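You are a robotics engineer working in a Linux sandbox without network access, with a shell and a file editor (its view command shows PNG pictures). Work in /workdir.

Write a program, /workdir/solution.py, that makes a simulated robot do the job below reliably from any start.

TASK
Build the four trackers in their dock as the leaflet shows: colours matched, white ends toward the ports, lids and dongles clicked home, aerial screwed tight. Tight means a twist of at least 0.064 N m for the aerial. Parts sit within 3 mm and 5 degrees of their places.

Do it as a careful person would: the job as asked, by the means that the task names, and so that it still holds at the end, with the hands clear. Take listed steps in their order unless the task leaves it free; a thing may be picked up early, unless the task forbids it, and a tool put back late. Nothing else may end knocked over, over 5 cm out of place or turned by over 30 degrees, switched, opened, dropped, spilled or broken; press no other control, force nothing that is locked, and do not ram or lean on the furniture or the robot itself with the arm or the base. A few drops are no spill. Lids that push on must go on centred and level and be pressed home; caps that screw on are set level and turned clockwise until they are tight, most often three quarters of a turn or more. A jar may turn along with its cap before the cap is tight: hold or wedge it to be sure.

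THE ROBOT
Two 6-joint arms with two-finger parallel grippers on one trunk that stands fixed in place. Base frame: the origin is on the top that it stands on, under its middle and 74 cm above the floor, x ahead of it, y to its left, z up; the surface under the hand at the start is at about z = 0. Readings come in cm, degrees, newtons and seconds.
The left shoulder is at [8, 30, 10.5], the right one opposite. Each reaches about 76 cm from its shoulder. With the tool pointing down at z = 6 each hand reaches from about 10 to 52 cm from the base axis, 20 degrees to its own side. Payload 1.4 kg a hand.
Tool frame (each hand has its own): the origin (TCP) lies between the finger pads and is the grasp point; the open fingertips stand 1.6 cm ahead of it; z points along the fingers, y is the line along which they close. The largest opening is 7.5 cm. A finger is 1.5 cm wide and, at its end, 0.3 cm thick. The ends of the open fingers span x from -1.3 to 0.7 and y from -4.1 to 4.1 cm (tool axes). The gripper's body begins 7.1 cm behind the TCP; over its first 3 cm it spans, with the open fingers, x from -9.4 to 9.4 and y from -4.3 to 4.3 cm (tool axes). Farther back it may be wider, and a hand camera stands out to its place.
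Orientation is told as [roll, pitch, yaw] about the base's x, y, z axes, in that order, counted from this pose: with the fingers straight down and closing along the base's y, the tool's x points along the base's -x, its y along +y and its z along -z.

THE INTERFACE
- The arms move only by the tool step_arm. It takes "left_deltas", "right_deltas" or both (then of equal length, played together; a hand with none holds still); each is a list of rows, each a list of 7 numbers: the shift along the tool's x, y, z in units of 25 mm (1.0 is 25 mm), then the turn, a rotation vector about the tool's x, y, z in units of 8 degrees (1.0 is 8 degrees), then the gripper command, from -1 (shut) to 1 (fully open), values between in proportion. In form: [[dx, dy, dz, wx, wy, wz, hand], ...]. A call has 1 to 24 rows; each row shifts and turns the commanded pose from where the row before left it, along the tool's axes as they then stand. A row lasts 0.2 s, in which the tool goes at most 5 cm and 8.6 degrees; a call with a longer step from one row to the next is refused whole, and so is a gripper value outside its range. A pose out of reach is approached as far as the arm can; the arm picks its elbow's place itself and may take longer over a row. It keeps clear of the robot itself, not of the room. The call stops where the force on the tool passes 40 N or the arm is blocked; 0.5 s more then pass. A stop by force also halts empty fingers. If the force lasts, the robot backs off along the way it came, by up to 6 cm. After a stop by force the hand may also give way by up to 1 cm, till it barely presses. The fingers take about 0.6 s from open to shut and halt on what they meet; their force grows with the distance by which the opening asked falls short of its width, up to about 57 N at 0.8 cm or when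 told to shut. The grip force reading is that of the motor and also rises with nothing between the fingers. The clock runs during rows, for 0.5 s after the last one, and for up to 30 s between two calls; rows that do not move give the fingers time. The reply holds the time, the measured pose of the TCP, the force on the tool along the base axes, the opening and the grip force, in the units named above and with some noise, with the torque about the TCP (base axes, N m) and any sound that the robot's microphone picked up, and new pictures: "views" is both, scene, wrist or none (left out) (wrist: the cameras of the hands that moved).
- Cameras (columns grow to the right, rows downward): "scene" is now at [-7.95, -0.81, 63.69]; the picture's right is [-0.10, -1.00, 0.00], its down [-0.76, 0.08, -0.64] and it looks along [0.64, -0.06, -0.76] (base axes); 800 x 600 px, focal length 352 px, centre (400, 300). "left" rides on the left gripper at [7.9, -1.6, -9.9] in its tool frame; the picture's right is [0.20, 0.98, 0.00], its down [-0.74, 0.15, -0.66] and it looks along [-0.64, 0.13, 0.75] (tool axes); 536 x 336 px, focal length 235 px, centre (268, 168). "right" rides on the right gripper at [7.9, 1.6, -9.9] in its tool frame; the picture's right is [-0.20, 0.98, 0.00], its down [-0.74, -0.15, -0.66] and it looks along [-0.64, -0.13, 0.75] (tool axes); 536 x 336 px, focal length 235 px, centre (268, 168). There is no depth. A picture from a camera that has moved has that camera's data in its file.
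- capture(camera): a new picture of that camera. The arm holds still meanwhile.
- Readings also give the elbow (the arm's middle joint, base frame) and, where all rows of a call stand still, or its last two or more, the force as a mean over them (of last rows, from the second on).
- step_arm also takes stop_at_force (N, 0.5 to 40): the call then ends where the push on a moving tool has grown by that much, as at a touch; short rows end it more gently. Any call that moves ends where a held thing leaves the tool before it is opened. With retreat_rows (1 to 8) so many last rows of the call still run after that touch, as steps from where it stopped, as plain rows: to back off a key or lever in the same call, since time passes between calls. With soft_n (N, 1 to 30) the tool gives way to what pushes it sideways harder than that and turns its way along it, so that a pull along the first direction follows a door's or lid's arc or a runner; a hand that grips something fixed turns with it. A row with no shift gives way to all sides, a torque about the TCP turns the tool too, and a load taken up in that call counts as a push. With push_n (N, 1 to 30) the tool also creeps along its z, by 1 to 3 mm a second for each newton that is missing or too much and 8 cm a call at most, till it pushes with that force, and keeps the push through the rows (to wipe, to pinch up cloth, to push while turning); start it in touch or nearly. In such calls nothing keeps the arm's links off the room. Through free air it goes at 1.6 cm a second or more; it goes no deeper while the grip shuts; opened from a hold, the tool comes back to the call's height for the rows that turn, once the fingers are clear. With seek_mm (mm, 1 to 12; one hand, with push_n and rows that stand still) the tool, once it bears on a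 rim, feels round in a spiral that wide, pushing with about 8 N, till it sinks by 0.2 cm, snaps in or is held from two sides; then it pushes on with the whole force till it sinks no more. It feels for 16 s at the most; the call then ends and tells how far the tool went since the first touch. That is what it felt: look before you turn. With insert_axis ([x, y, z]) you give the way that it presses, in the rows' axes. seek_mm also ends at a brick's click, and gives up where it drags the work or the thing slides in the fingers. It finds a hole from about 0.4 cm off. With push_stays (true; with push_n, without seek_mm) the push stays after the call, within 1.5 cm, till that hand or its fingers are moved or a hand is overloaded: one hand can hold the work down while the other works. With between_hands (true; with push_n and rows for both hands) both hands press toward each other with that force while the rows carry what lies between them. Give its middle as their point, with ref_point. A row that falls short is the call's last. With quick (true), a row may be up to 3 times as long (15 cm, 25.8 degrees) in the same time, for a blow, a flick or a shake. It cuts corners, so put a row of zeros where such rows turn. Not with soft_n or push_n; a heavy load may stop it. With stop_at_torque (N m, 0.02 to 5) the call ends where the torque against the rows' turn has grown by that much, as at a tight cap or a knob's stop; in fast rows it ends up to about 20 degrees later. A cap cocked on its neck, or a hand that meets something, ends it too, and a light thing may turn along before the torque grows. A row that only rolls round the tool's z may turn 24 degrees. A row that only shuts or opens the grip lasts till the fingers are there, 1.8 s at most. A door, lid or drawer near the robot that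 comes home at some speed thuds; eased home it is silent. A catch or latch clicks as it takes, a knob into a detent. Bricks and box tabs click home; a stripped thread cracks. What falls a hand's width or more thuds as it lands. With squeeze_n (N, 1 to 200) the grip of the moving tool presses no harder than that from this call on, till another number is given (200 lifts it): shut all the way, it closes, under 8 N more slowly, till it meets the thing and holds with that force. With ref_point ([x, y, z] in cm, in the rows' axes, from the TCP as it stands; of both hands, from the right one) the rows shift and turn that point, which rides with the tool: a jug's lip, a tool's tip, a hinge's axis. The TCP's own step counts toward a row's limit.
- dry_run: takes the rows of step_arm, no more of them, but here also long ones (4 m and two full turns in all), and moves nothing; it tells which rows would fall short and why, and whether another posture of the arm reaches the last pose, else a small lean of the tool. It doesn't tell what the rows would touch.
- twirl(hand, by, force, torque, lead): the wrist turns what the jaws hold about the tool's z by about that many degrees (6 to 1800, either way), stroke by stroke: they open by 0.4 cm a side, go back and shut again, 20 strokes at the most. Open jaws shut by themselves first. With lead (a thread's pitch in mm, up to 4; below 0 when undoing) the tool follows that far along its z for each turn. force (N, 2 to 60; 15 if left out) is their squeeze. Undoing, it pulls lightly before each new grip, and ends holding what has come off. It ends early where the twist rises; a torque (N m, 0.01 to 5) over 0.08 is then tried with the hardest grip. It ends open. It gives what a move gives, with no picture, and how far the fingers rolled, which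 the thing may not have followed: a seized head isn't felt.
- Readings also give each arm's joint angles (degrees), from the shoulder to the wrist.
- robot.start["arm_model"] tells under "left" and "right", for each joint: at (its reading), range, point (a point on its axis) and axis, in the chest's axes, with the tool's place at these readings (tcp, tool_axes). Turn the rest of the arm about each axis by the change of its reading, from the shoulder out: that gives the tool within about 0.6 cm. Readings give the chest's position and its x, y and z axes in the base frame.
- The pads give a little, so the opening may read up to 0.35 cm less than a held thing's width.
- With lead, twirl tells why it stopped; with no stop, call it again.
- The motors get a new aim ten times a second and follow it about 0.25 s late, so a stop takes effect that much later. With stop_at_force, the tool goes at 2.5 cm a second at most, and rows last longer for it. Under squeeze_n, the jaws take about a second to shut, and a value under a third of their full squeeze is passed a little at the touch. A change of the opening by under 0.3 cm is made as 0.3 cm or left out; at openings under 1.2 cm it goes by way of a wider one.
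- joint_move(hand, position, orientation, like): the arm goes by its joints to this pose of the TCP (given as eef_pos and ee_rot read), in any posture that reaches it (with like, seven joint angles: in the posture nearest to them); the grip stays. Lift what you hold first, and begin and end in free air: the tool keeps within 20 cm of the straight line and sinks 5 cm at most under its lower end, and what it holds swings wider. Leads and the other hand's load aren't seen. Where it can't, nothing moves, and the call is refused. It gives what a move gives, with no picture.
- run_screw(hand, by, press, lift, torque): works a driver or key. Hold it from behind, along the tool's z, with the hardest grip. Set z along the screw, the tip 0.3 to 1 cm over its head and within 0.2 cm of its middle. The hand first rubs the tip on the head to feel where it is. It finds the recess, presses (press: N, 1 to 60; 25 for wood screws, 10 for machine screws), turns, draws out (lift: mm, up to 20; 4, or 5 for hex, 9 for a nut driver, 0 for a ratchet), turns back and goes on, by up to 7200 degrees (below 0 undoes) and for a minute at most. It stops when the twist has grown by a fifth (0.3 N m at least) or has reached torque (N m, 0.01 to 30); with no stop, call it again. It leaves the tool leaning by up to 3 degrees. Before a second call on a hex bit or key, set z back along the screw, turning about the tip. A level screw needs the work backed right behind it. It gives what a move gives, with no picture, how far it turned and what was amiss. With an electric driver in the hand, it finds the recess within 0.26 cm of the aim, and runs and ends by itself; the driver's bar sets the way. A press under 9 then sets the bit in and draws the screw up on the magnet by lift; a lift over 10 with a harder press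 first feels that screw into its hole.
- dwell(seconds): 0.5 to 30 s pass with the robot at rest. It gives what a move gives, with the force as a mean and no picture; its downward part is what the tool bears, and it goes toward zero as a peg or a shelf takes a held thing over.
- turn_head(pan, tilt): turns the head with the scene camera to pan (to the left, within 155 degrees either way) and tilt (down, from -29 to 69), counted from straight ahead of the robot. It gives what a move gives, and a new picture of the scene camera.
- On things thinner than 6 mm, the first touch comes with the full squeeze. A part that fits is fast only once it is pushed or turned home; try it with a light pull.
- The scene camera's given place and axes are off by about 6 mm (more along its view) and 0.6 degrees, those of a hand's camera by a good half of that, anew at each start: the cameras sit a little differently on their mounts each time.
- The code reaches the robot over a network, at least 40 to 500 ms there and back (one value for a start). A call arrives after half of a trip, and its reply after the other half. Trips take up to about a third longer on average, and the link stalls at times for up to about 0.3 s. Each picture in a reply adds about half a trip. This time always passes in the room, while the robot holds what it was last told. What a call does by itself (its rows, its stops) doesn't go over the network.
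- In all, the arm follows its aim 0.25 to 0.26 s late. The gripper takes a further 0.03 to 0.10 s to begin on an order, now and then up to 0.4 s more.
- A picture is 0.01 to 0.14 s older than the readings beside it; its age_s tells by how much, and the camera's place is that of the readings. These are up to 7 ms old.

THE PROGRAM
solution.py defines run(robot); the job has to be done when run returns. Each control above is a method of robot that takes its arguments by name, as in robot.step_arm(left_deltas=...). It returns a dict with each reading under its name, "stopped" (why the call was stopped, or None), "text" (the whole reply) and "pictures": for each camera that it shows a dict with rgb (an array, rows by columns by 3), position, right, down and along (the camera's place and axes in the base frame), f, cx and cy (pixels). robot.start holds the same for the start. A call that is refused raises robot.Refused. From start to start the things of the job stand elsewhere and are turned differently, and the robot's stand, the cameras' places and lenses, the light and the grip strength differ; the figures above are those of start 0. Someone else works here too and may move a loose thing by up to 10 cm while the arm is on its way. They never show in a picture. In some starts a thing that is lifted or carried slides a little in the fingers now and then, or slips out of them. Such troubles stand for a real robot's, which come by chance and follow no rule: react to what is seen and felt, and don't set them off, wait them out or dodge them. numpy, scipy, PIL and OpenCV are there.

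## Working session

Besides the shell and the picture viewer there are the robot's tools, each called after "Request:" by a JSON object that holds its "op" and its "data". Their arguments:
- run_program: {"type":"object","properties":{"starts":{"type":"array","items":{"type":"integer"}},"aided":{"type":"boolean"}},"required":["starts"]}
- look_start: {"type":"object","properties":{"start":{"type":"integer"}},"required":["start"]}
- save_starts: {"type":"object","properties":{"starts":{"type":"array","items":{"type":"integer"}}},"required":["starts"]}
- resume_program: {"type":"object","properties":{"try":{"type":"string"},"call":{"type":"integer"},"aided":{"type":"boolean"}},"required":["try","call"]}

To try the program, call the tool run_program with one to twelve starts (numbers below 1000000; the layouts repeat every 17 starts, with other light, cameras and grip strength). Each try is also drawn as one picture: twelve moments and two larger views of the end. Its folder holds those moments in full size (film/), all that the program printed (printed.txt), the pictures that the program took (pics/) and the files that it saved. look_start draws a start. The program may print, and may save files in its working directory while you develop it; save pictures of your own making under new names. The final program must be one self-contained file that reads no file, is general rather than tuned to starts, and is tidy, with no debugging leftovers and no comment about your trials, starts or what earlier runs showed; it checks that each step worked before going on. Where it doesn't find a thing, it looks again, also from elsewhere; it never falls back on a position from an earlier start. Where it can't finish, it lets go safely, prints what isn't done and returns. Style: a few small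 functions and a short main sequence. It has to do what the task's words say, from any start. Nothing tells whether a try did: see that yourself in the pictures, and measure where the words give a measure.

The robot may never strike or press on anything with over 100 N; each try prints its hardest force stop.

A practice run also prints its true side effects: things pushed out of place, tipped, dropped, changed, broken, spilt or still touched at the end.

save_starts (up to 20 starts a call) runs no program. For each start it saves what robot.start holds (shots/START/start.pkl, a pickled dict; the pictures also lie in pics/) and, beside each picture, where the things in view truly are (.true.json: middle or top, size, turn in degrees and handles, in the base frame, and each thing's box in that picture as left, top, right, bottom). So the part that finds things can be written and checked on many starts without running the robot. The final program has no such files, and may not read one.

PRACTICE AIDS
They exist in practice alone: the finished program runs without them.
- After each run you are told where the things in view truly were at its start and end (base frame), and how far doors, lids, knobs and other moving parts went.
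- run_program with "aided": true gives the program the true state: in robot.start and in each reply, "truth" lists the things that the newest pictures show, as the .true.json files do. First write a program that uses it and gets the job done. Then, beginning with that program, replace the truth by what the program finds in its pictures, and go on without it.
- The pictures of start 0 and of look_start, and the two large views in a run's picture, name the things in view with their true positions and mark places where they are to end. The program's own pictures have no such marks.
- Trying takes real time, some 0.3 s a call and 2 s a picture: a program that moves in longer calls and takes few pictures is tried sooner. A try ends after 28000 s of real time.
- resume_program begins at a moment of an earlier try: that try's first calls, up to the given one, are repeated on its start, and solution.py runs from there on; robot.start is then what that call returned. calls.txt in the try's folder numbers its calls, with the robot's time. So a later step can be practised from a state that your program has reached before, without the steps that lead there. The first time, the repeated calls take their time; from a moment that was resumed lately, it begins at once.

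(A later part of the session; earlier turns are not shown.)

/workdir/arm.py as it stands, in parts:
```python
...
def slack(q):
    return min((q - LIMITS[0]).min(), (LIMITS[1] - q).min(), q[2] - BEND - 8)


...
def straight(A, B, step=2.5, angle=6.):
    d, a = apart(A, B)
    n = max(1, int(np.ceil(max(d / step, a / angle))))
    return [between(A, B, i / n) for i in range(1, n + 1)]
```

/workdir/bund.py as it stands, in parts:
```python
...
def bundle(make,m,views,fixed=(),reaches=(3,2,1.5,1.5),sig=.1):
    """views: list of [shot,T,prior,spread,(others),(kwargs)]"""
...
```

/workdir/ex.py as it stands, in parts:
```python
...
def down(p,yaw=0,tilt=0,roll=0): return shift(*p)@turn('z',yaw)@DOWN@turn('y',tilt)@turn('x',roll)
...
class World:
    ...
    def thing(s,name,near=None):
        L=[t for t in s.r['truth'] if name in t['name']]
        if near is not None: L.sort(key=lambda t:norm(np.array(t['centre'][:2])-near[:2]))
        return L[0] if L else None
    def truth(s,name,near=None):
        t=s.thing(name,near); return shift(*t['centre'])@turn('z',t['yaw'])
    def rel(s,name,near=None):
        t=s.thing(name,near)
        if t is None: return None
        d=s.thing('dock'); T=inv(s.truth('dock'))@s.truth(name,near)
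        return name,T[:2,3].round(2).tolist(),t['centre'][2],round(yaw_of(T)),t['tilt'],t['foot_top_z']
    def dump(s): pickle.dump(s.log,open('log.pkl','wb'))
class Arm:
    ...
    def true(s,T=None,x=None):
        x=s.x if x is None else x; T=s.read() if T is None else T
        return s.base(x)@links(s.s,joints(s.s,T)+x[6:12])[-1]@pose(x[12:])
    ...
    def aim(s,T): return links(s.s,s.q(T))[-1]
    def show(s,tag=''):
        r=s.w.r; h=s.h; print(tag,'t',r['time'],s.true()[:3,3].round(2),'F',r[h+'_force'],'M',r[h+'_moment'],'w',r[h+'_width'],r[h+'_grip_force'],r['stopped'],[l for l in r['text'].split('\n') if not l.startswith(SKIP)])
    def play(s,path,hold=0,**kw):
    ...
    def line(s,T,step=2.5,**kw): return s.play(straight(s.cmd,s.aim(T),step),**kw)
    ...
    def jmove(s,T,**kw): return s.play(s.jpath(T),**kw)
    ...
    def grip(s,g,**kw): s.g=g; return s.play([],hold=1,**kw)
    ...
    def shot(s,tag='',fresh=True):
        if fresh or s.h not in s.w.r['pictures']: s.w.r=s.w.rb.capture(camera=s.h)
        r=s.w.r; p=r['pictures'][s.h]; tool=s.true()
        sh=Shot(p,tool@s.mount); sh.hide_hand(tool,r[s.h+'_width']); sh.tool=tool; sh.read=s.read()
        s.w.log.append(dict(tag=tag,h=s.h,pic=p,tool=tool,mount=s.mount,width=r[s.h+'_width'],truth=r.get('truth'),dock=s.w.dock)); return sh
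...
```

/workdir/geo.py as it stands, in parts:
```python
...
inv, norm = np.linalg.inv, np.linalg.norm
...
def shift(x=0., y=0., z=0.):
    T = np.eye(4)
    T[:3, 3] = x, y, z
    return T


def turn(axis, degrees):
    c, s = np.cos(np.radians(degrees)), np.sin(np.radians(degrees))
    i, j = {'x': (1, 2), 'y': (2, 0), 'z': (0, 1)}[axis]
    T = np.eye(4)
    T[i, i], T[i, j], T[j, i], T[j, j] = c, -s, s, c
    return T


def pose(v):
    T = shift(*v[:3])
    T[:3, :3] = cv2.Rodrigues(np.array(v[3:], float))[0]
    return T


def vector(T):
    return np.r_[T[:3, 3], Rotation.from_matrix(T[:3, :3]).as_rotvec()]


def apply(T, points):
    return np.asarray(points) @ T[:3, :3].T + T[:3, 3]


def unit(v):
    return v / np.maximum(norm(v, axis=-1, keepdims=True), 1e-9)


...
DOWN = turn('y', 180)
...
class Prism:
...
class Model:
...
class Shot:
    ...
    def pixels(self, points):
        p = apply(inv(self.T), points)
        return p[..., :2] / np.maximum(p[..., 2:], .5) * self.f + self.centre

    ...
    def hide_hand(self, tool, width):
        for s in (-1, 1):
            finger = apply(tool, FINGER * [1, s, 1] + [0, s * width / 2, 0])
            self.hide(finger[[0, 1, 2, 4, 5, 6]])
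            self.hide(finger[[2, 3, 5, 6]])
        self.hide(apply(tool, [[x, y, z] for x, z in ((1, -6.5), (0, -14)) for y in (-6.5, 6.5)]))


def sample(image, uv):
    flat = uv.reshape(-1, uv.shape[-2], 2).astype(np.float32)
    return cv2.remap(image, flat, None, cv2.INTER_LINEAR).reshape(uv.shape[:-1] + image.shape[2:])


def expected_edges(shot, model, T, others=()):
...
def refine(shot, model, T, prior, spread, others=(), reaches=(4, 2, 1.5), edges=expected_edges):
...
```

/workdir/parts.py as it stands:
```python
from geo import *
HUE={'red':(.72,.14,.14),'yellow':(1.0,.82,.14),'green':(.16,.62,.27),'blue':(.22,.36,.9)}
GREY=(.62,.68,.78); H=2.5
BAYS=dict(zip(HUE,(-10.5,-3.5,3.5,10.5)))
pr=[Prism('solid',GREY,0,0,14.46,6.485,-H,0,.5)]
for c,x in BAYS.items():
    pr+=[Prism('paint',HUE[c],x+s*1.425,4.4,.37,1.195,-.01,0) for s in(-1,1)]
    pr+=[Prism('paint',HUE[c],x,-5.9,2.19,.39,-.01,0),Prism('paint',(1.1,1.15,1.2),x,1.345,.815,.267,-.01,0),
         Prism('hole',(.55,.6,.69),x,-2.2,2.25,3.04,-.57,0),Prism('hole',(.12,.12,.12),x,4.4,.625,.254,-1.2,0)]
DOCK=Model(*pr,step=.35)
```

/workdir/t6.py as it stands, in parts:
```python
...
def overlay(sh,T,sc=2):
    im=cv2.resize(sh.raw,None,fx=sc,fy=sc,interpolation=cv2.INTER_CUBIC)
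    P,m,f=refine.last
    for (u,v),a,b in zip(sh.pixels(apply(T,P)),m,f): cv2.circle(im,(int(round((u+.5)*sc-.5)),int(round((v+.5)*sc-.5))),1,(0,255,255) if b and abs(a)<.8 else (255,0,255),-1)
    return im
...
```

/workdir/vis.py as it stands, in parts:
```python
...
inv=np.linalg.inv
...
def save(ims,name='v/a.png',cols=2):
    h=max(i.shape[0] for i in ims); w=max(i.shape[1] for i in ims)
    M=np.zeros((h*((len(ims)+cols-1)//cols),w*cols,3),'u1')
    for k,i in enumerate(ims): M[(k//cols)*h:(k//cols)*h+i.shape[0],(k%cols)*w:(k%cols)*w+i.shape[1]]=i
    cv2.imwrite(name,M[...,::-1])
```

View /workdir/v/a.png

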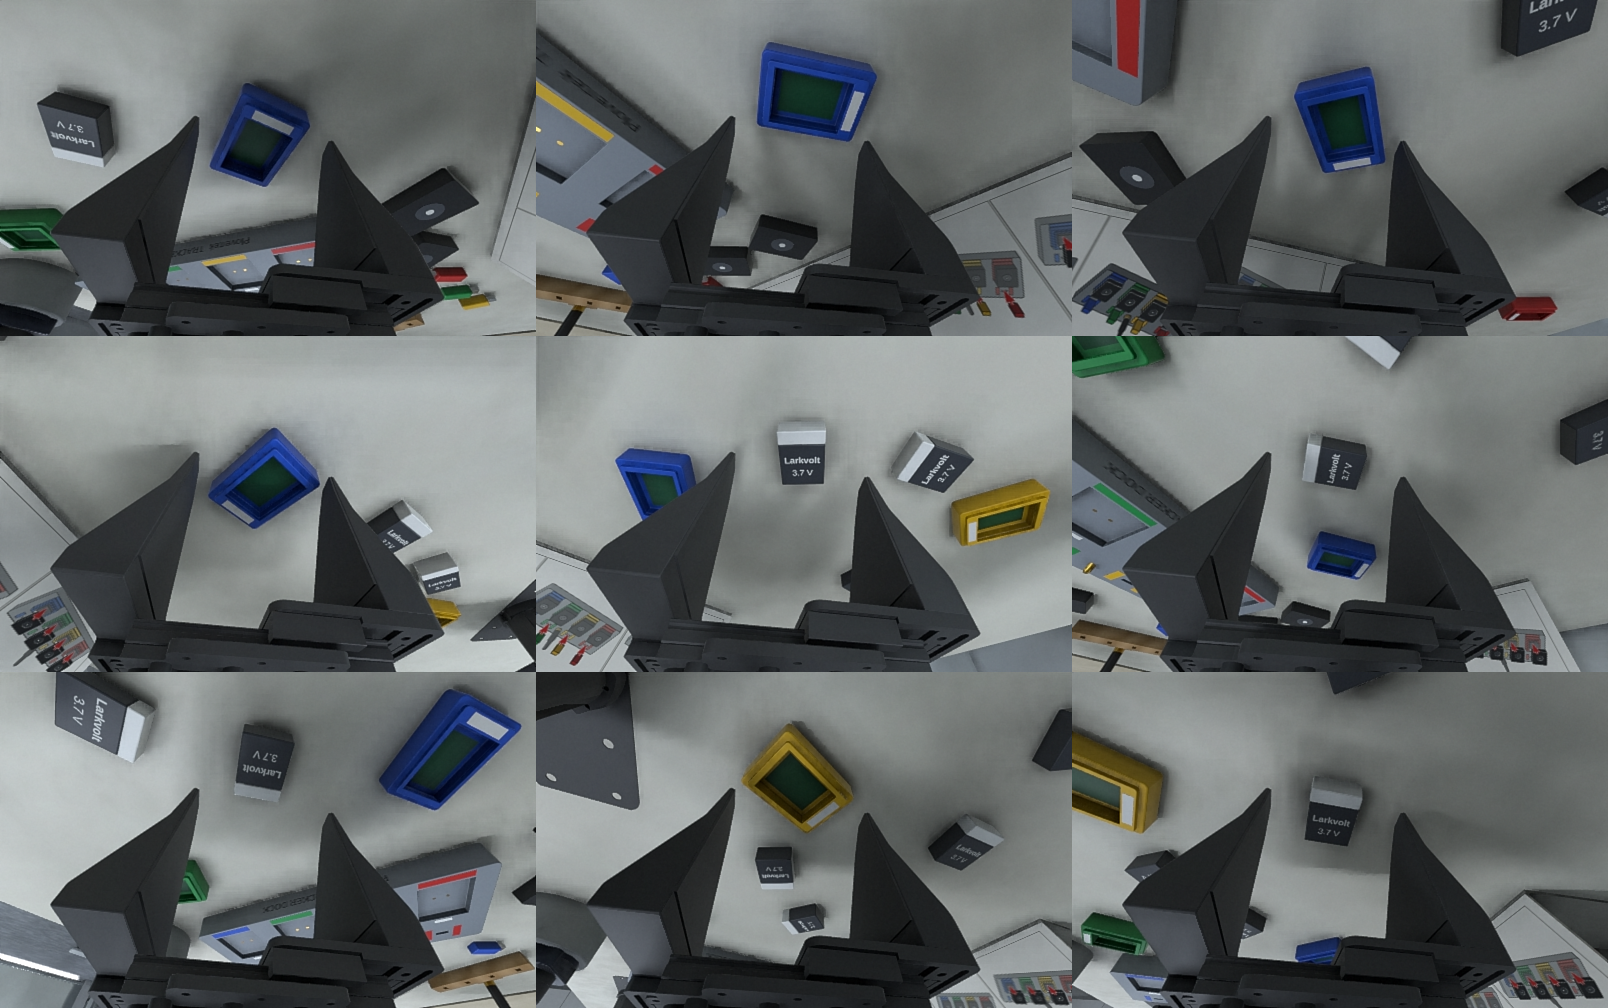

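View /workdir/v/b.png

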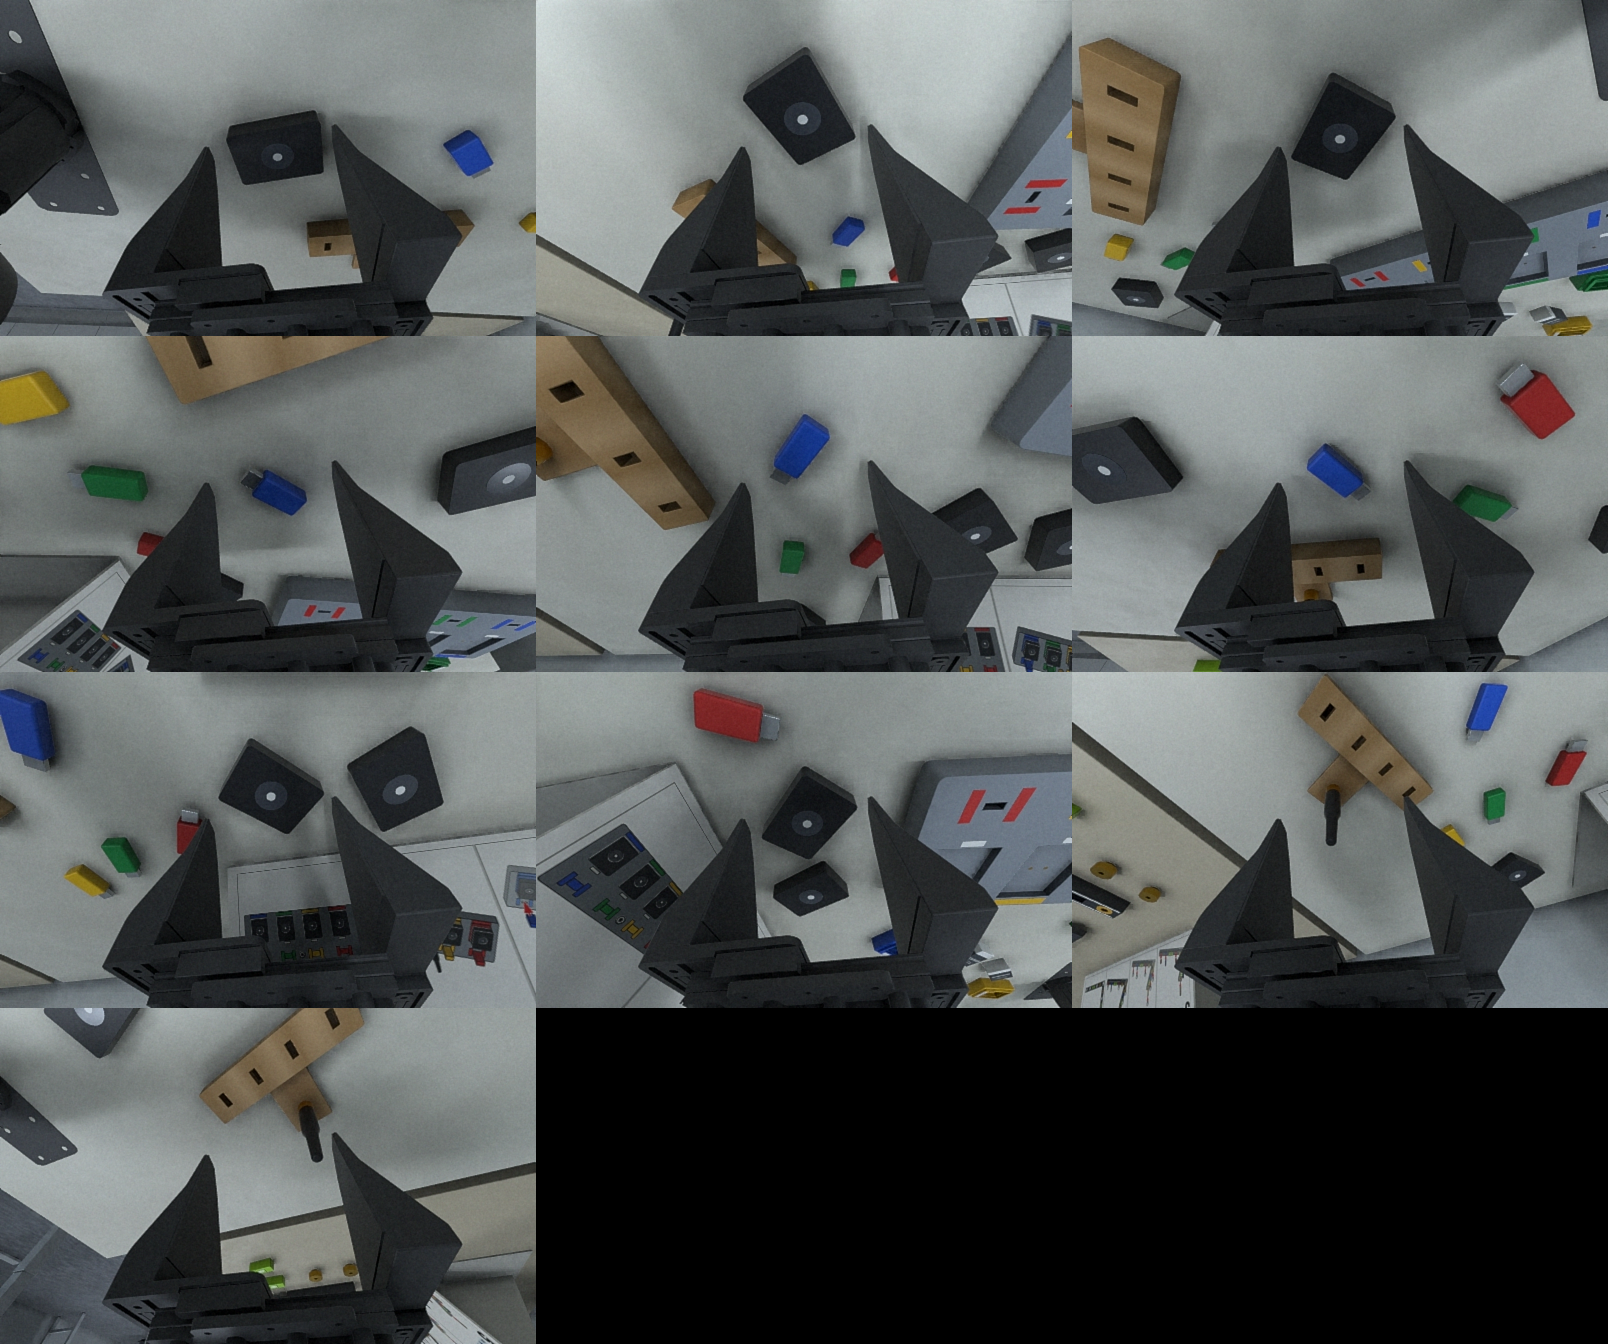

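```bash
cd /workdir && cat > z1.py <<'E'
import pickle,cv2,numpy as np,sys
from vis import save
L=pickle.load(open('runs/006_start1/log.pkl','rb'))
def crop(i,u,v,r=70,sc=4,g=1.4):
    im=L[i]['pic']['rgb']; im=cv2.copyMakeBorder(im,r,r,r,r,cv2.BORDER_CONSTANT)
    return np.clip(cv2.resize(im[v:v+2*r,u:u+2*r],None,fx=sc*70/r,fy=sc*70/r,interpolation=cv2.INTER_CUBIC)*g,0,255).astype('u1')
save([crop(18,280,92),crop(30,260,105),crop(28,450,75,80),crop(24,266,120,45),crop(39,265,108,g=2.5),crop(50,200,45,55),crop(43,275,157,45),crop(52,255,125,55,g=2),crop(54,310,125,55,g=2)],cols=3)
E
python3 z1.py
```

```text
(no output)
```

View /workdir/v/a.png

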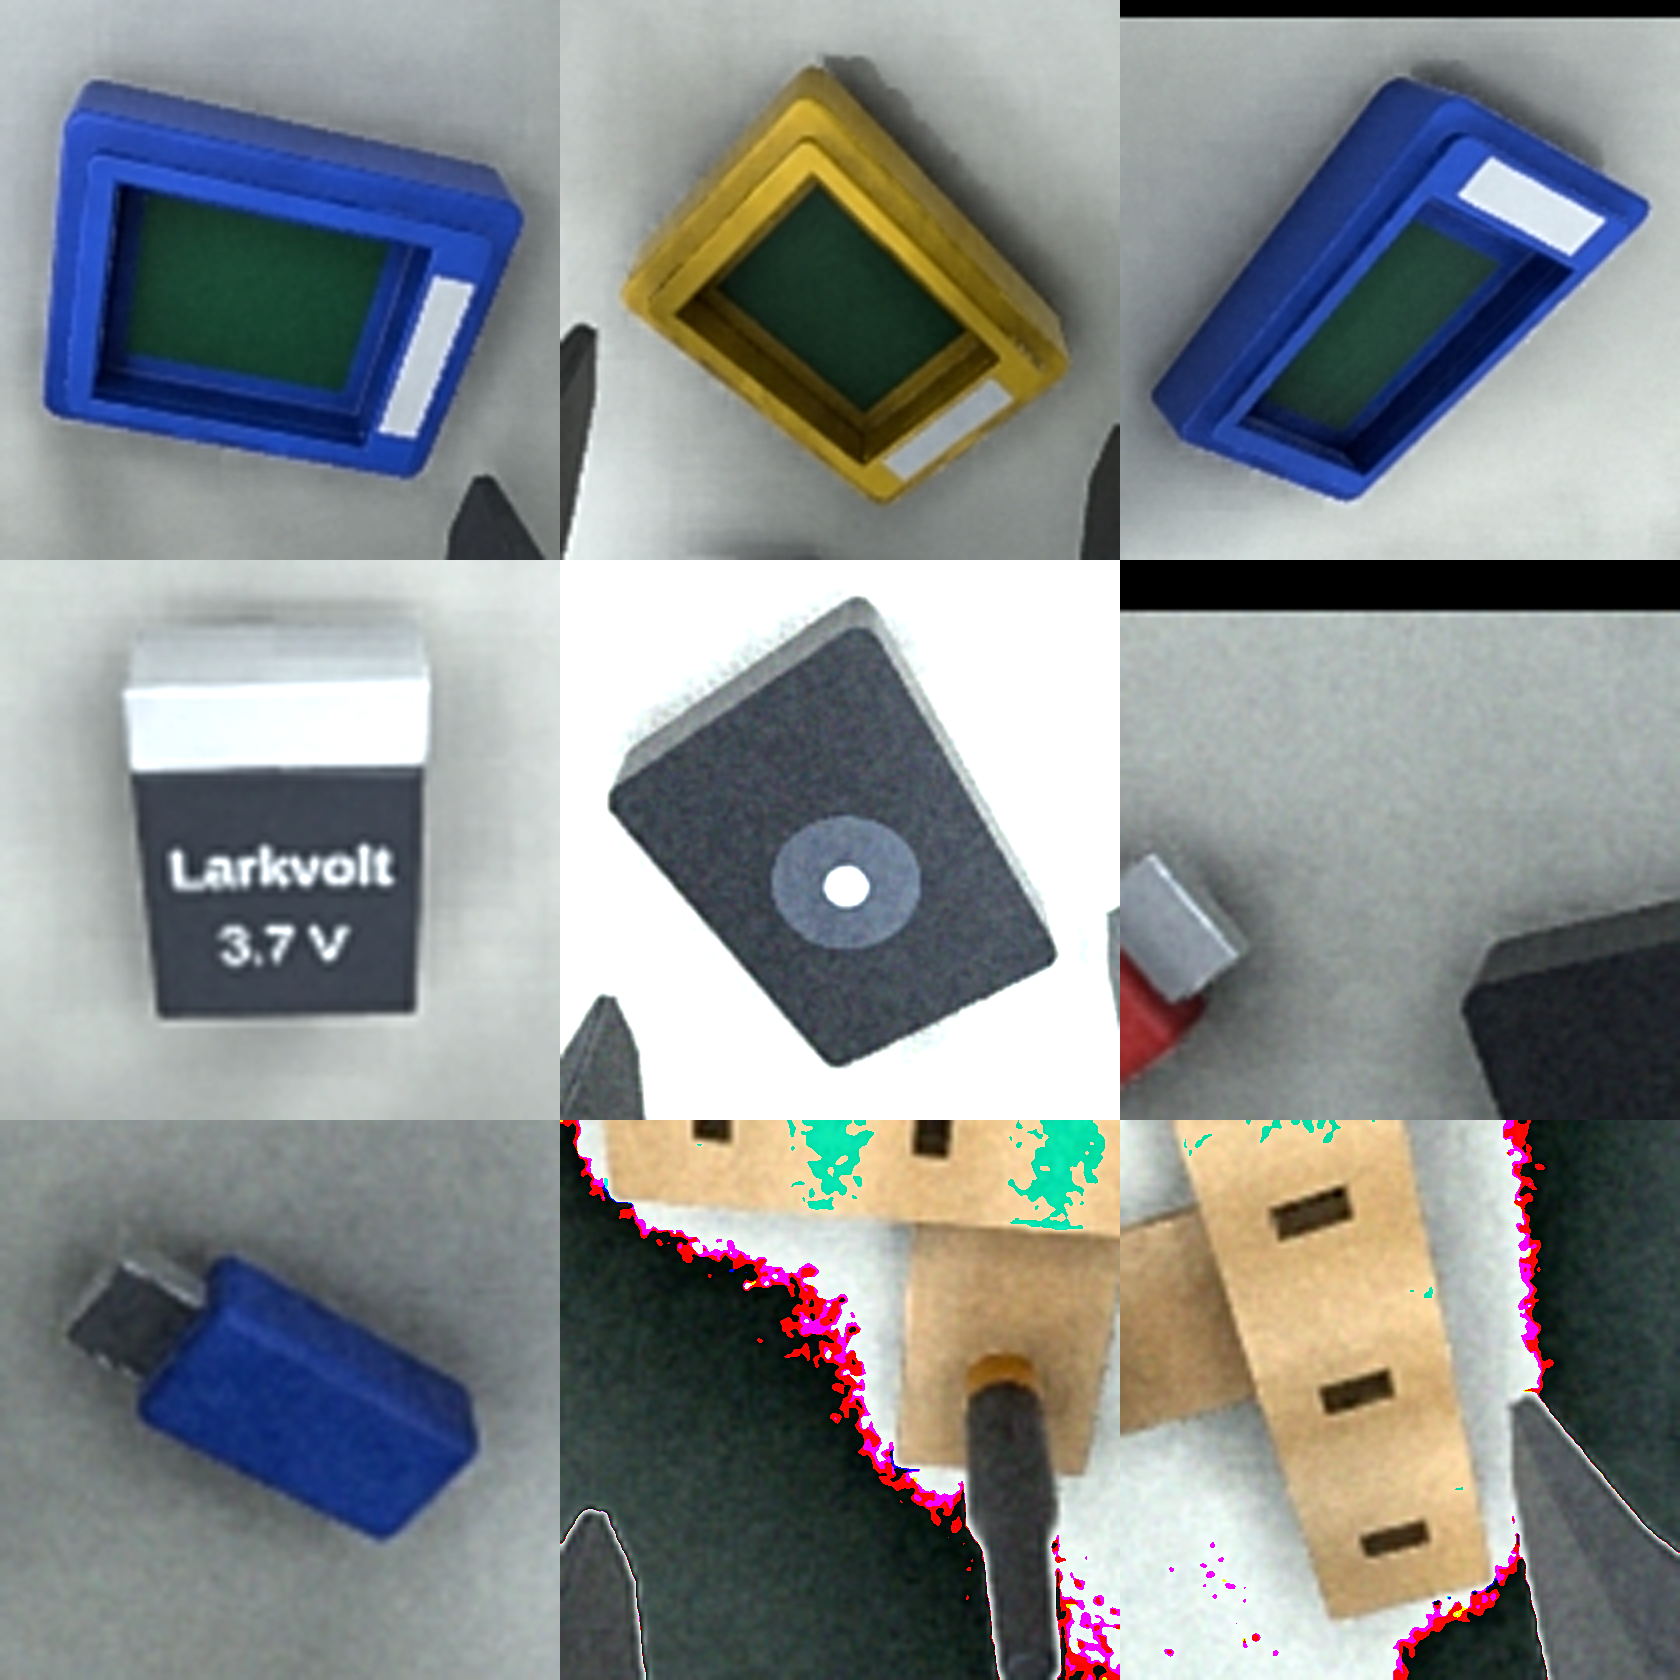

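```bash
cd /workdir && cat > z2.py <<'E'
import pickle,sys
from parts import *
from bund import bundle
from t6 import overlay
from vis import save
L=pickle.load(open('runs/006_start1/log.pkl','rb'))
WH=(1.15,1.17,1.22)
def shell(hx,hy,h1,rx,ry,h2,cx,cy,c0,fl,wy,wx,wl,gx,gy,g0,colour='blue'):
    c=HUE[colour]
    return Model(Prism('solid',c,0,0,hx,hy,0,h1,.3),Prism('solid',c,0,0,rx,ry,h1,h2,.2),Prism('hole',np.array(c)*.6,0,c0,cx,cy,fl,h2),
        Prism('paint',WH,0,wy,wx,wl,h2-.01,h2),Prism('paint',(.08,.3,.14),0,g0,gx,gy,fl-.01,fl))
def battery(hx,hy,h,b):
    return Model(Prism('solid',(.25,.26,.3),0,(b-hy)/2,hx,(b+hy)/2,0,h),Prism('solid',WH,0,(b+hy)/2,hx,(hy-b)/2,0,h))
def lid(hx,hy,h,r,d,y0):
    return Model(Prism('solid',(.16,.16,.18),0,0,hx,hy,0,h,.3),Prism('paint',(.35,.37,.43),0,y0,r,r,h-.01,h,r),Prism('paint',WH,0,y0,d,d,h-.01,h,d))
def dongle(hx,hy,top,b,px,py,bot,colour='blue'):
    return Model(Prism('solid',HUE[colour],0,0,hx,hy,b,top,.15),Prism('solid',(.55,.57,.6),0,0,px,py,bot,b))
def views(key,flat=False):
    V=[]
    for e in L[16:]:
        sh=Shot(e['pic'],e['tool']@e['mount']); sh.hide_hand(e['tool'],e['width'])
        for t in e['truth']:
            if key not in t['name']: continue
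            T=shift(*t['centre'][:2],.6 if flat else 0)@turn('z',t['yaw'])@(turn('x',90) if flat else np.eye(4))
            p=apply(inv(sh.T),T[:3,3]); uv=sh.pixels(T[:3,3])
            if p[2]<0 or norm(p)>24 or not(30<uv[0]<506 and 25<uv[1]<310) or sample(sh.free,uv[None,None])[0,0]<1: continue
            kw={'colour':t['name'].split()[0]} if key in('shell','dongle') else {}
            V.append([sh,T,T,[.4,.4,.08,.006,.006,.05],(),kw])
    return V
if __name__=='__main__':
  ims=[]
  for key,make,m,fixed in [('shell',shell,dict(hx=2.2,hy=3,h1=1.5,rx=1.9,ry=2.7,h2=1.9,cx=1.55,cy=2.05,c0=-.3,fl=.3,wy=2.25,wx=1,wl=.3,gx=1.3,gy=1.8,g0=-.3),[]),
     ('battery',battery,dict(hx=1.5,hy=2,h=1.6,b=1.1),[]),('lid',lid,dict(hx=2.2,hy=3,h=1.4,r=1,d=.3,y0=0),[]),
     ('dongle',dongle,dict(hx=.9,hy=.6,top=2.2,b=-1,px=.6,py=.225,bot=-2.2),['top'])]:
    V=views(key,key=='dongle')
    for v in V: v[1],q,_=refine(v[0],make(**m,**v[5]),v[1],v[2],v[3],reaches=(8,5,3))
    m=bundle(make,m,V,fixed,reaches=(4,3,2,2,1.5,1.5),sig=.2); print(key,len(V))
    D=np.array([vector(inv(v[2])@v[1]) for v in V]); print(D.mean(0),D.std(0))
    V.sort(key=lambda v:norm(v[0].T[:3,3]-v[1][:3,3]))
    for v in V[:12:3]:
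        T,q,_=refine(v[0],make(**m,**v[5]),v[1],v[2],v[3],reaches=(1.5,)); im=overlay(v[0],T,3); u,w=(v[0].pixels(T[:3,3])*3).astype(int)
        ims.append(cv2.copyMakeBorder(im,190,190,190,190,0)[w:w+380,u:u+380])
  save(ims,cols=4)
E
OMP_NUM_THREADS=1 python3 z2.py
```

```text
{'hx': (2.178, 0.005), 'hy': (2.994, 0.007), 'h1': (1.485, 0.013), 'rx': (1.83, 0.006), 'ry': (2.658, 0.008), 'h2': (1.819, 0.011), 'cx': (1.556, 0.004), 'cy': (2.07, 0.006), 'c0': (-0.203, 0.006), 'fl': (0.931, 0.013), 'wy': (2.266, 0.008), 'wx': (1.225, 0.009), 'wl': (0.299, 0.005), 'gx': (1.191, 0.005), 'gy': (1.698, 0.006), 'g0': (-0.202, 0.006)} q 0.769 med 0.146
shell 16
[-0.182 -0.     0.001  0.002  0.    -0.001] [0.121 0.18  0.037 0.002 0.002 0.006]
{'hx': (1.467, 0.004), 'hy': (1.978, 0.005), 'h': (1.534, 0.009), 'b': (1.102, 0.005)} q 0.708 med 0.134
battery 26
[-0.001  0.1   -0.003 -0.     0.     0.003] [0.239 0.318 0.044 0.001 0.001 0.007]
{'hx': (2.173, 0.005), 'hy': (2.974, 0.007), 'h': (1.416, 0.011), 'r': (1.119, 0.004), 'd': (0.3, 0.2), 'y0': (-0.002, 0.006)} q 0.97 med 0.088
lid 18
[-0.017 -0.065  0.     0.    -0.     0.004] [0.155 0.16  0.042 0.001 0.001 0.006]
{'hx': (0.885, 0.007), 'hy': (0.532, 0.013), 'b': (-1.111, 0.02), 'px': (0.581, 0.012), 'py': (0.19, 0.018), 'bot': (-2.163, 0.025)} q 0.681 med 0.165
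dongle 12
[ 0.081  0.143 -0.006 -0.     0.001  0.001] [0.151 0.125 0.016 0.001 0.001 0.005]
```

View /workdir/v/a.png

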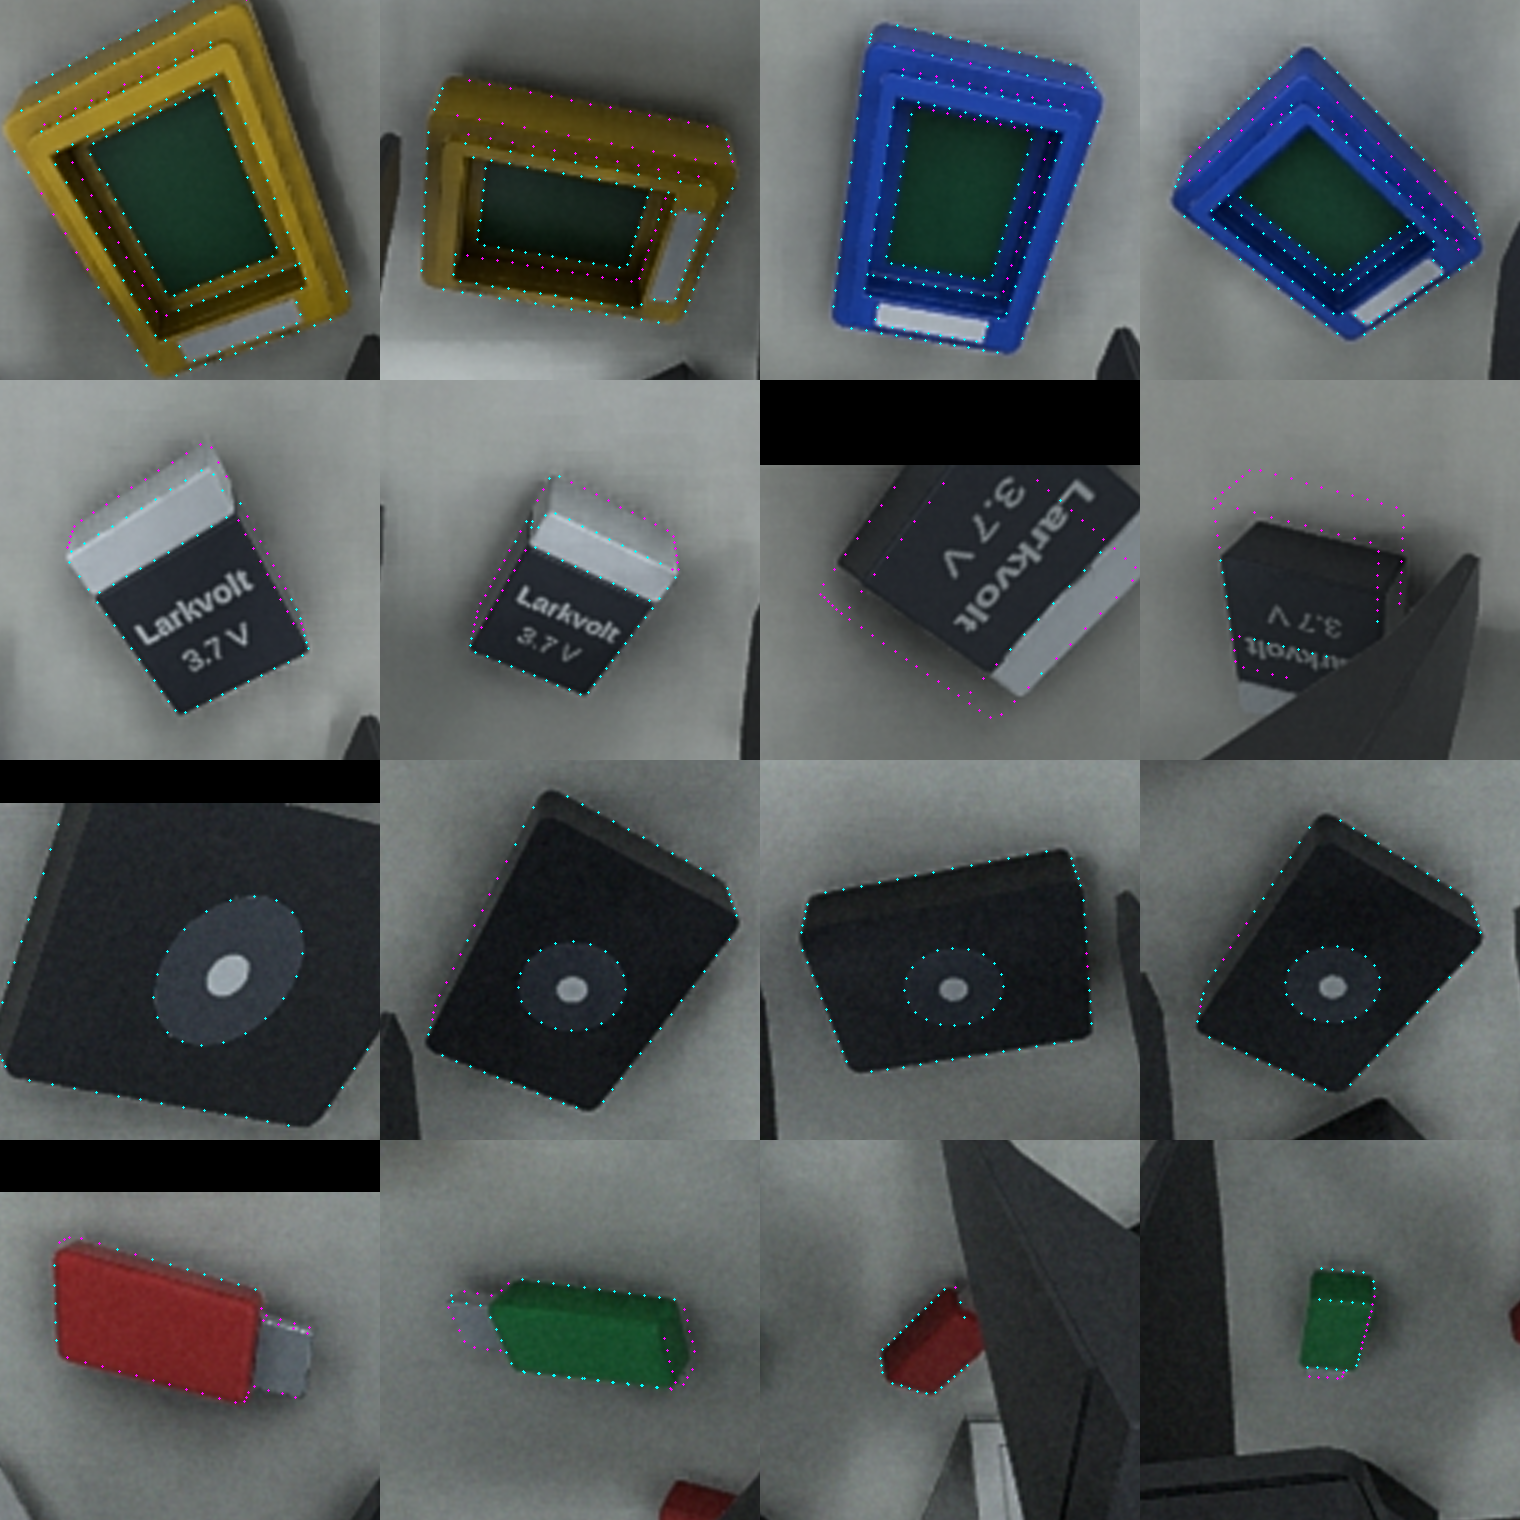

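```bash
cd /workdir
cat >> parts.py <<'E'
WH=(1.15,1.17,1.22)
def shell(c):
    c=np.array(HUE[c])
    return Model(Prism('solid',c,0,0,2.18,2.99,0,1.49,.3),Prism('solid',c,0,0,1.83,2.66,1.49,1.85,.2),Prism('hole',c*.6,0,-.2,1.555,2.07,.93,1.85),
        Prism('paint',WH,0,2.265,1.225,.3,1.84,1.85),Prism('paint',(.08,.3,.14),0,-.2,1.19,1.7,.92,.93))
SHELL={c:shell(c) for c in HUE}
BATTERY=Model(Prism('solid',(.25,.26,.3),0,-.44,1.48,1.54,0,1.57),Prism('solid',WH,0,1.54,1.48,.44,0,1.57))
LID=Model(Prism('solid',(.16,.16,.18),0,0,2.18,2.98,0,1.41,.3),Prism('paint',(.35,.37,.43),0,0,1.12,1.12,1.4,1.41,1.12),Prism('paint',WH,0,0,.33,.33,1.4,1.41,.33))
DONGLE={c:Model(Prism('solid',HUE[c],0,0,.885,.56,-1.1,2.2,.15),Prism('solid',(.55,.57,.6),0,0,.59,.21,-2.2,-1.1)) for c in HUE}
E
cat > ex2.py <<'E'
from ex import *
TIP=shift(0,0,1.55)
def f3(v,k=1): return np.round(np.array(v)*k,2).tolist()
def err(A,B):
    v=vector(inv(A)@B); return 'mm %s deg %s'%(np.round(v[:3]*10,1).tolist(),np.degrees(v[3:]).round(1).tolist())
def grasp(z,yaw=0,tilt=0,x=0,y=0): return shift(x,y,z)@turn('z',yaw)@DOWN@turn('y',tilt)@inv(TIP)
def dither(a,T,amp=.3,n=10,**kw):
    A=a.aim(T); d=np.array([1,1,1,.06,.06,.1])
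    return a.play(straight(a.cmd,A)+[A@pose(d*amp*(1-i/n)*(-1)**i*np.array([1,1,1,1,-1,1])) for i in range(n)]+[A],**kw)
def sweep(sh,model,T,r=1.2,others=()):
    P,ac,step=expected_edges(sh,model,T,others)
    g=np.stack(np.meshgrid(*[np.arange(-r,r+.01,.1)]*2,[0]),-1).reshape(-1,3)
    uv=sh.pixels(apply(T,P)[None]+g[:,None])
    sc=np.minimum(((sample(sh.rgb,uv+2*ac)-sample(sh.rgb,uv-2*ac))*unit(step)).sum(2),.5*norm(step,axis=1)).mean(1)
    return shift(*g[sc.argmax()])@T
def locate(a,model,T,tag='',fresh=True,r=1.5):
    sh=a.shot(tag,fresh); T1,q,_=refine(sh,model,sweep(sh,model,T,r),T,[1,1,.15,.01,.01,.1],reaches=(4,2,1.5))
    a.w.ims.append(overlay(sh,T1,1)); print(tag,'q %.2f'%q,err(T,T1)); return T1
def pick(a,model,T,G,width,squeeze=25,tag='pick'):
    a.g=min(1,(width+1.6)/3.75-1); a.jmove(shift(0,0,7)@T@G); a.line(shift(0,0,2.5)@T@G,views='wrist')
    T=locate(a,model,T,tag,False)
    dither(a,shift(0,0,1.5)@T@G,views='wrist'); T=locate(a,model,T,tag,False,.4)
    a.line(T@G,step=.5); print(' at grasp',err(T@G,a.true()))
    a.grip(-1,squeeze_n=squeeze); a.show(' shut'); held=inv(a.true())@T; held=inv(G)
    a.line(shift(0,0,2)@T@G,step=1,views='wrist'); return inhand(a,model,held,a.shot('held',False))
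def inhand(a,model,held,sh,spread=(.3,.3,.3,.05,.05,.05),reaches=(6,3,1.5)):
    T,q,_=refine(sh,model,sh.tool@held,sh.tool@held,spread,reaches=reaches); a.w.ims.append(overlay(sh,T,1))
    print(' inhand q %.2f'%q,err(sh.tool@held,T)); return inv(sh.tool)@T
def see_dock(a,sh,others=(),model=DOCK):
    w=a.w; D=sweep(sh,model,w.dock,.8,others); D,q,I=refine(sh,model,D,w.dock,[.5,.5,.2,.01,.01,.02],others,reaches=(4,2,1.5))
    w.ims.append(overlay(sh,D,1)); print(' dock q %.2f'%q,err(w.dock,D)); return D
def fin(w,cols=4):
    w.dump()
    if w.ims: save(w.ims[-16:],'ims.png',cols)
E
cat > solution.py <<'E'
import sys
sys.path.insert(0, '/workdir')
from ex2 import *
def run(robot):
    w=World(robot,'/workdir/state1.pkl'); w.ims=[]
    L,R=w.arms['left'],w.arms['right']; a=L
    R.jmove(down([22,-42,16],-60))
    T=w.truth('yellow tracker shell'); T[2,3]=0; M=SHELL['yellow']
    goal=shift(-3.5,-2.2,-.57)
    best=max((min(slack(a.q(T@grasp(.8,y))),slack(a.q(shift(0,0,4)@w.dock@goal@grasp(.8,y)))),y) for y in (0,90,180,270)); print(best)
    held=pick(a,M,T,grasp(.8,best[1]),4.4 if best[1]%180 else 6)
    a.line(shift(0,0,4)@a.true()); a.jmove(shift(0,0,3)@w.dock@goal@inv(held))
    D=w.dock
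    for off,seek in(((0,0),0),((.1,0),0),((0,.1),0),((.2,0),0),((0,-.2),0),((.15,.15),3),((-.3,0),4)):
        print('--- offset',off,seek)
        for k in range(2):
            dither(a,D@shift(*off,1.0)@goal@inv(held),.25,views='wrist'); sh=a.shot('over',False)
            held=inhand(a,M,held,sh,reaches=(3,1.5)); D=see_dock(a,sh,[(M,sh.tool@held)]); print(' over',err(D@goal,sh.tool@held))
        if seek:
            a.line(D@shift(*off,.6)@goal@inv(held),step=.2); a.play([],hold=2,push_n=8,seek_mm=seek,views='wrist')
        else: a.line(D@shift(*off,-.3)@goal@inv(held),step=.2,views='wrist')
        a.show(' down'); sh=a.shot('down',False); print(' read',err(D@goal,sh.tool@held))
        h2=inhand(a,M,held,sh,reaches=(3,1.5)); D2=see_dock(a,sh,[(M,sh.tool@h2)]); print(' seen',err(D2@goal,sh.tool@h2),w.rel('yellow tracker'),w.thing('dock')['centre'])
        a.line(shift(0,0,1.5)@a.true(),step=.5)
    fin(w)
E
```

```text
(no output)
```

Request:
{"op": "run_program", "data": {"starts": [1], "aided": true}}

```text
start 1: the program ran to its end; ended at 125 s after 39 calls; force stops 0; side effects: dock shell yellow is still touched; picture: runs/007_start1/film.png
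truly, at the start (base frame, cm): charging dock middle [22.2, -8.9, 1.8], turned 170.0 degrees; red tracker shell middle [54.4, 41.6, 1.0], turned -157.0 degrees; battery middle [34.2, 36.0, 0.8], turned -62.0 degrees; yellow tracker shell middle [19.8, 27.1, 1.0], turned -114.0 degrees; battery middle [20.9, 18.6, 0.8], turned -157.0 degrees; green tracker shell middle [12.2, 6.7, 1.0], turned 64.0 degrees; battery middle [26.2, 11.5, 0.8], turned 133.0 degrees; blue tracker shell middle [35.7, 5.6, 1.0], turned -55.0 degrees; battery middle [33.9, 27.1, 0.8], turned -3.0 degrees; tracker lid middle [44.8, -6.9, 0.7], turned 114.0 degrees; red dongle middle [45.7, -22.6, 0.6], turned 63.0 degrees; tracker lid middle [22.7, -29.9, 0.7], turned 110.0 degrees; yellow dongle middle [49.7, -34.8, 0.6], turned -80.0 degrees; tracker lid middle [43.4, -15.4, 0.7], turned -45.0 degrees; green dongle middle [47.4, -29.6, 0.6], turned -100.0 degrees; tracker lid middle [60.2, -29.1, 0.7], turned 122.0 degrees
truly, at the end (base frame, cm): charging dock middle [22.2, -8.9, 1.8], turned 170.0 degrees; red tracker shell middle [54.4, 41.6, 1.0], turned -157.0 degrees; battery middle [34.2, 36.0, 0.8], turned -62.0 degrees; yellow tracker shell middle [26.0, -7.4, 3.0], turned 171.0 degrees; battery middle [20.9, 18.6, 0.8], turned -157.0 degrees; green tracker shell middle [12.2, 6.7, 1.0], turned 64.0 degrees; battery middle [26.2, 11.5, 0.8], turned 133.0 degrees; blue tracker shell middle [35.7, 5.6, 1.0], turned -55.0 degrees; tracker lid middle [44.8, -6.9, 0.7], turned 114.0 degrees; red dongle middle [45.7, -22.6, 0.6], turned 63.0 degrees; tracker lid middle [22.7, -29.9, 0.7], turned 110.0 degrees; yellow dongle middle [49.7, -34.8, 0.6], turned -80.0 degrees; tracker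 lid middle [43.4, -15.4, 0.7], turned -45.0 degrees; green dongle middle [47.4, -29.6, 0.6], turned -100.0 degrees; tracker lid middle [60.2, -29.1, 0.7], turned 122.0 degrees; blue dongle middle [36.7, -28.8, 0.6], turned -125.0 degrees
.0] deg [0.0, -0.1, 0.0]
 dock q 0.90 mm [-0.1, 0.2, -0.5] deg [0.0, 0.1, 0.1]
 seen mm [2.8, -0.3, 4.6] deg [0.6, -0.5, -0.2] ('yellow tracker', [-3.17, -2.18], 3.5, 0, 2, [2.4, 4.5]) [22.2, -8.9, 1.8]
--- offset (0, -0.2) 0
 inhand q 0.77 mm [-0.2, -0.0, 0.0] deg [-0.2, 1.0, -0.0]
 dock q 0.89 mm [-0.4, -1.2, 0.2] deg [0.1, -0.1, 0.2]
 over mm [0.9, -3.8, 7.2] deg [-0.5, 0.8, -0.2]
 inhand q 0.76 mm [-0.3, -0.1, 0.1] deg [-0.7, 1.2, -0.1]
 dock q 0.89 mm [0.2, -0.7, 0.5] deg [0.0, -0.2, 0.2]
 over mm [-1.3, -4.6, 7.4] deg [-0.7, 1.2, -0.2]
 down t 69.4 [26.34 -6.87  4.85] F [1.7, -0.7, 4.0] M [0.13, -0.13, 0.0] w 5.96 22.3 None []
 read mm [-1.8, -4.1, 4.5] deg [0.0, 0.9, -0.0]
 inhand q 0.75 mm [-0.1, -0.0, -0.1] deg [0.1, 0.2, -0.0]
 dock q 0.91 mm [-0.5, -0.3, -0.1] deg [0.1, -0.1, 0.3]
 seen mm [-1.3, -4.5, 5.1] deg [0.0, 1.1, -0.1] ('yellow tracker', [-3.61, -2.57], 3.5, 0, 1, [2.5, 4.5]) [22.2, -8.9, 1.8]
--- offset (0.15, 0.15) 3
 inhand q 0.76 mm [-0.1, -0.0, -0.0] deg [0.0, 0.3, 0.0]
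 dock q 0.90 mm [1.1, 0.2, 0.7] deg [0.0, -0.1, 0.1]
 over mm [-0.9, -1.4, 7.3] deg [-0.2, 0.3, 0.4]
 inhand q 0.74 mm [-0.0, 0.0, 0.0] deg [0.1, 0.0, 0.0]
 dock q 0.90 mm [1.1, -0.4, 0.6] deg [-0.0, -0.1, 0.1]
 over mm [1.6, -1.4, 6.3] deg [-0.2, -0.1, -0.1]
 down t 96.6 [26.06 -7.23  4.39] F [-0.8, 0.4, 8.2] M [0.27, -0.04, -0.08] w 5.96 22.4 None ['the left tool went since the first touch: [0.06, -0.03, -0.35]']
 read mm [0.0, -0.1, -0.3] deg [0.8, -0.3, 0.7]
 inhand q 0.56 mm [1.1, 0.0, 1.1] deg [0.2, -1.2, -0.4]
 dock q 0.93 mm [0.1, -0.3, -1.1] deg [-0.1, 0.0, 0.1]
 seen mm [2.2, -0.2, 2.5] deg [1.1, -1.7, 0.3] ('yellow tracker', [-3.37, -2.22], 3.3, 1, 9, [2.0, 4.5]) [22.2, -8.9, 1.8]
--- offset (-0.3, 0) 4
 inhand q 0.56 mm [1.0, -0.0, 1.0] deg [0.1, -1.1, -0.2]
 dock q 0.93 mm [-0.6, -0.9, -0.6] deg [-0.1, 0.1, 0.1]
 over mm [1.3, -0.2, 2.9] deg [-0.4, -2.4, -0.5]
 inhand q 0.55 mm [0.3, 0.1, 0.3] deg [0.3, -0.4, -0.2]
 dock q 0.90 mm [-0.7, -0.8, -1.2] deg [-0.1, 0.1, 0.2]
 over mm [1.0, -0.1, 2.8] deg [0.2, -1.5, -0.6]
 down t 122.9 [26.02 -7.45  4.07] F [2.2, -0.1, 9.4] M [-0.21, 0.14, -0.06] w 5.96 23.2 None ['the left tool went since the first touch: [-0.04, -0.05, -0.31]']
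 read mm [2.3, 2.0, -0.6] deg [-0.3, -0.1, -0.8]
 inhand q 0.84 mm [-1.6, 0.0, -0.3] deg [0.4, 1.9, 0.7]
 dock q 0.87 mm [1.0, 0.7, -1.3] deg [-0.0, 0.1, -0.0]
 seen mm [-0.9, 0.5, -0.7] deg [0.1, 1.8, 0.1] ('yellow tracker', [-3.58, -2.15], 3.0, 0, 0, [2.0, 3.9]) [22.2, -8.9, 1.8]
```

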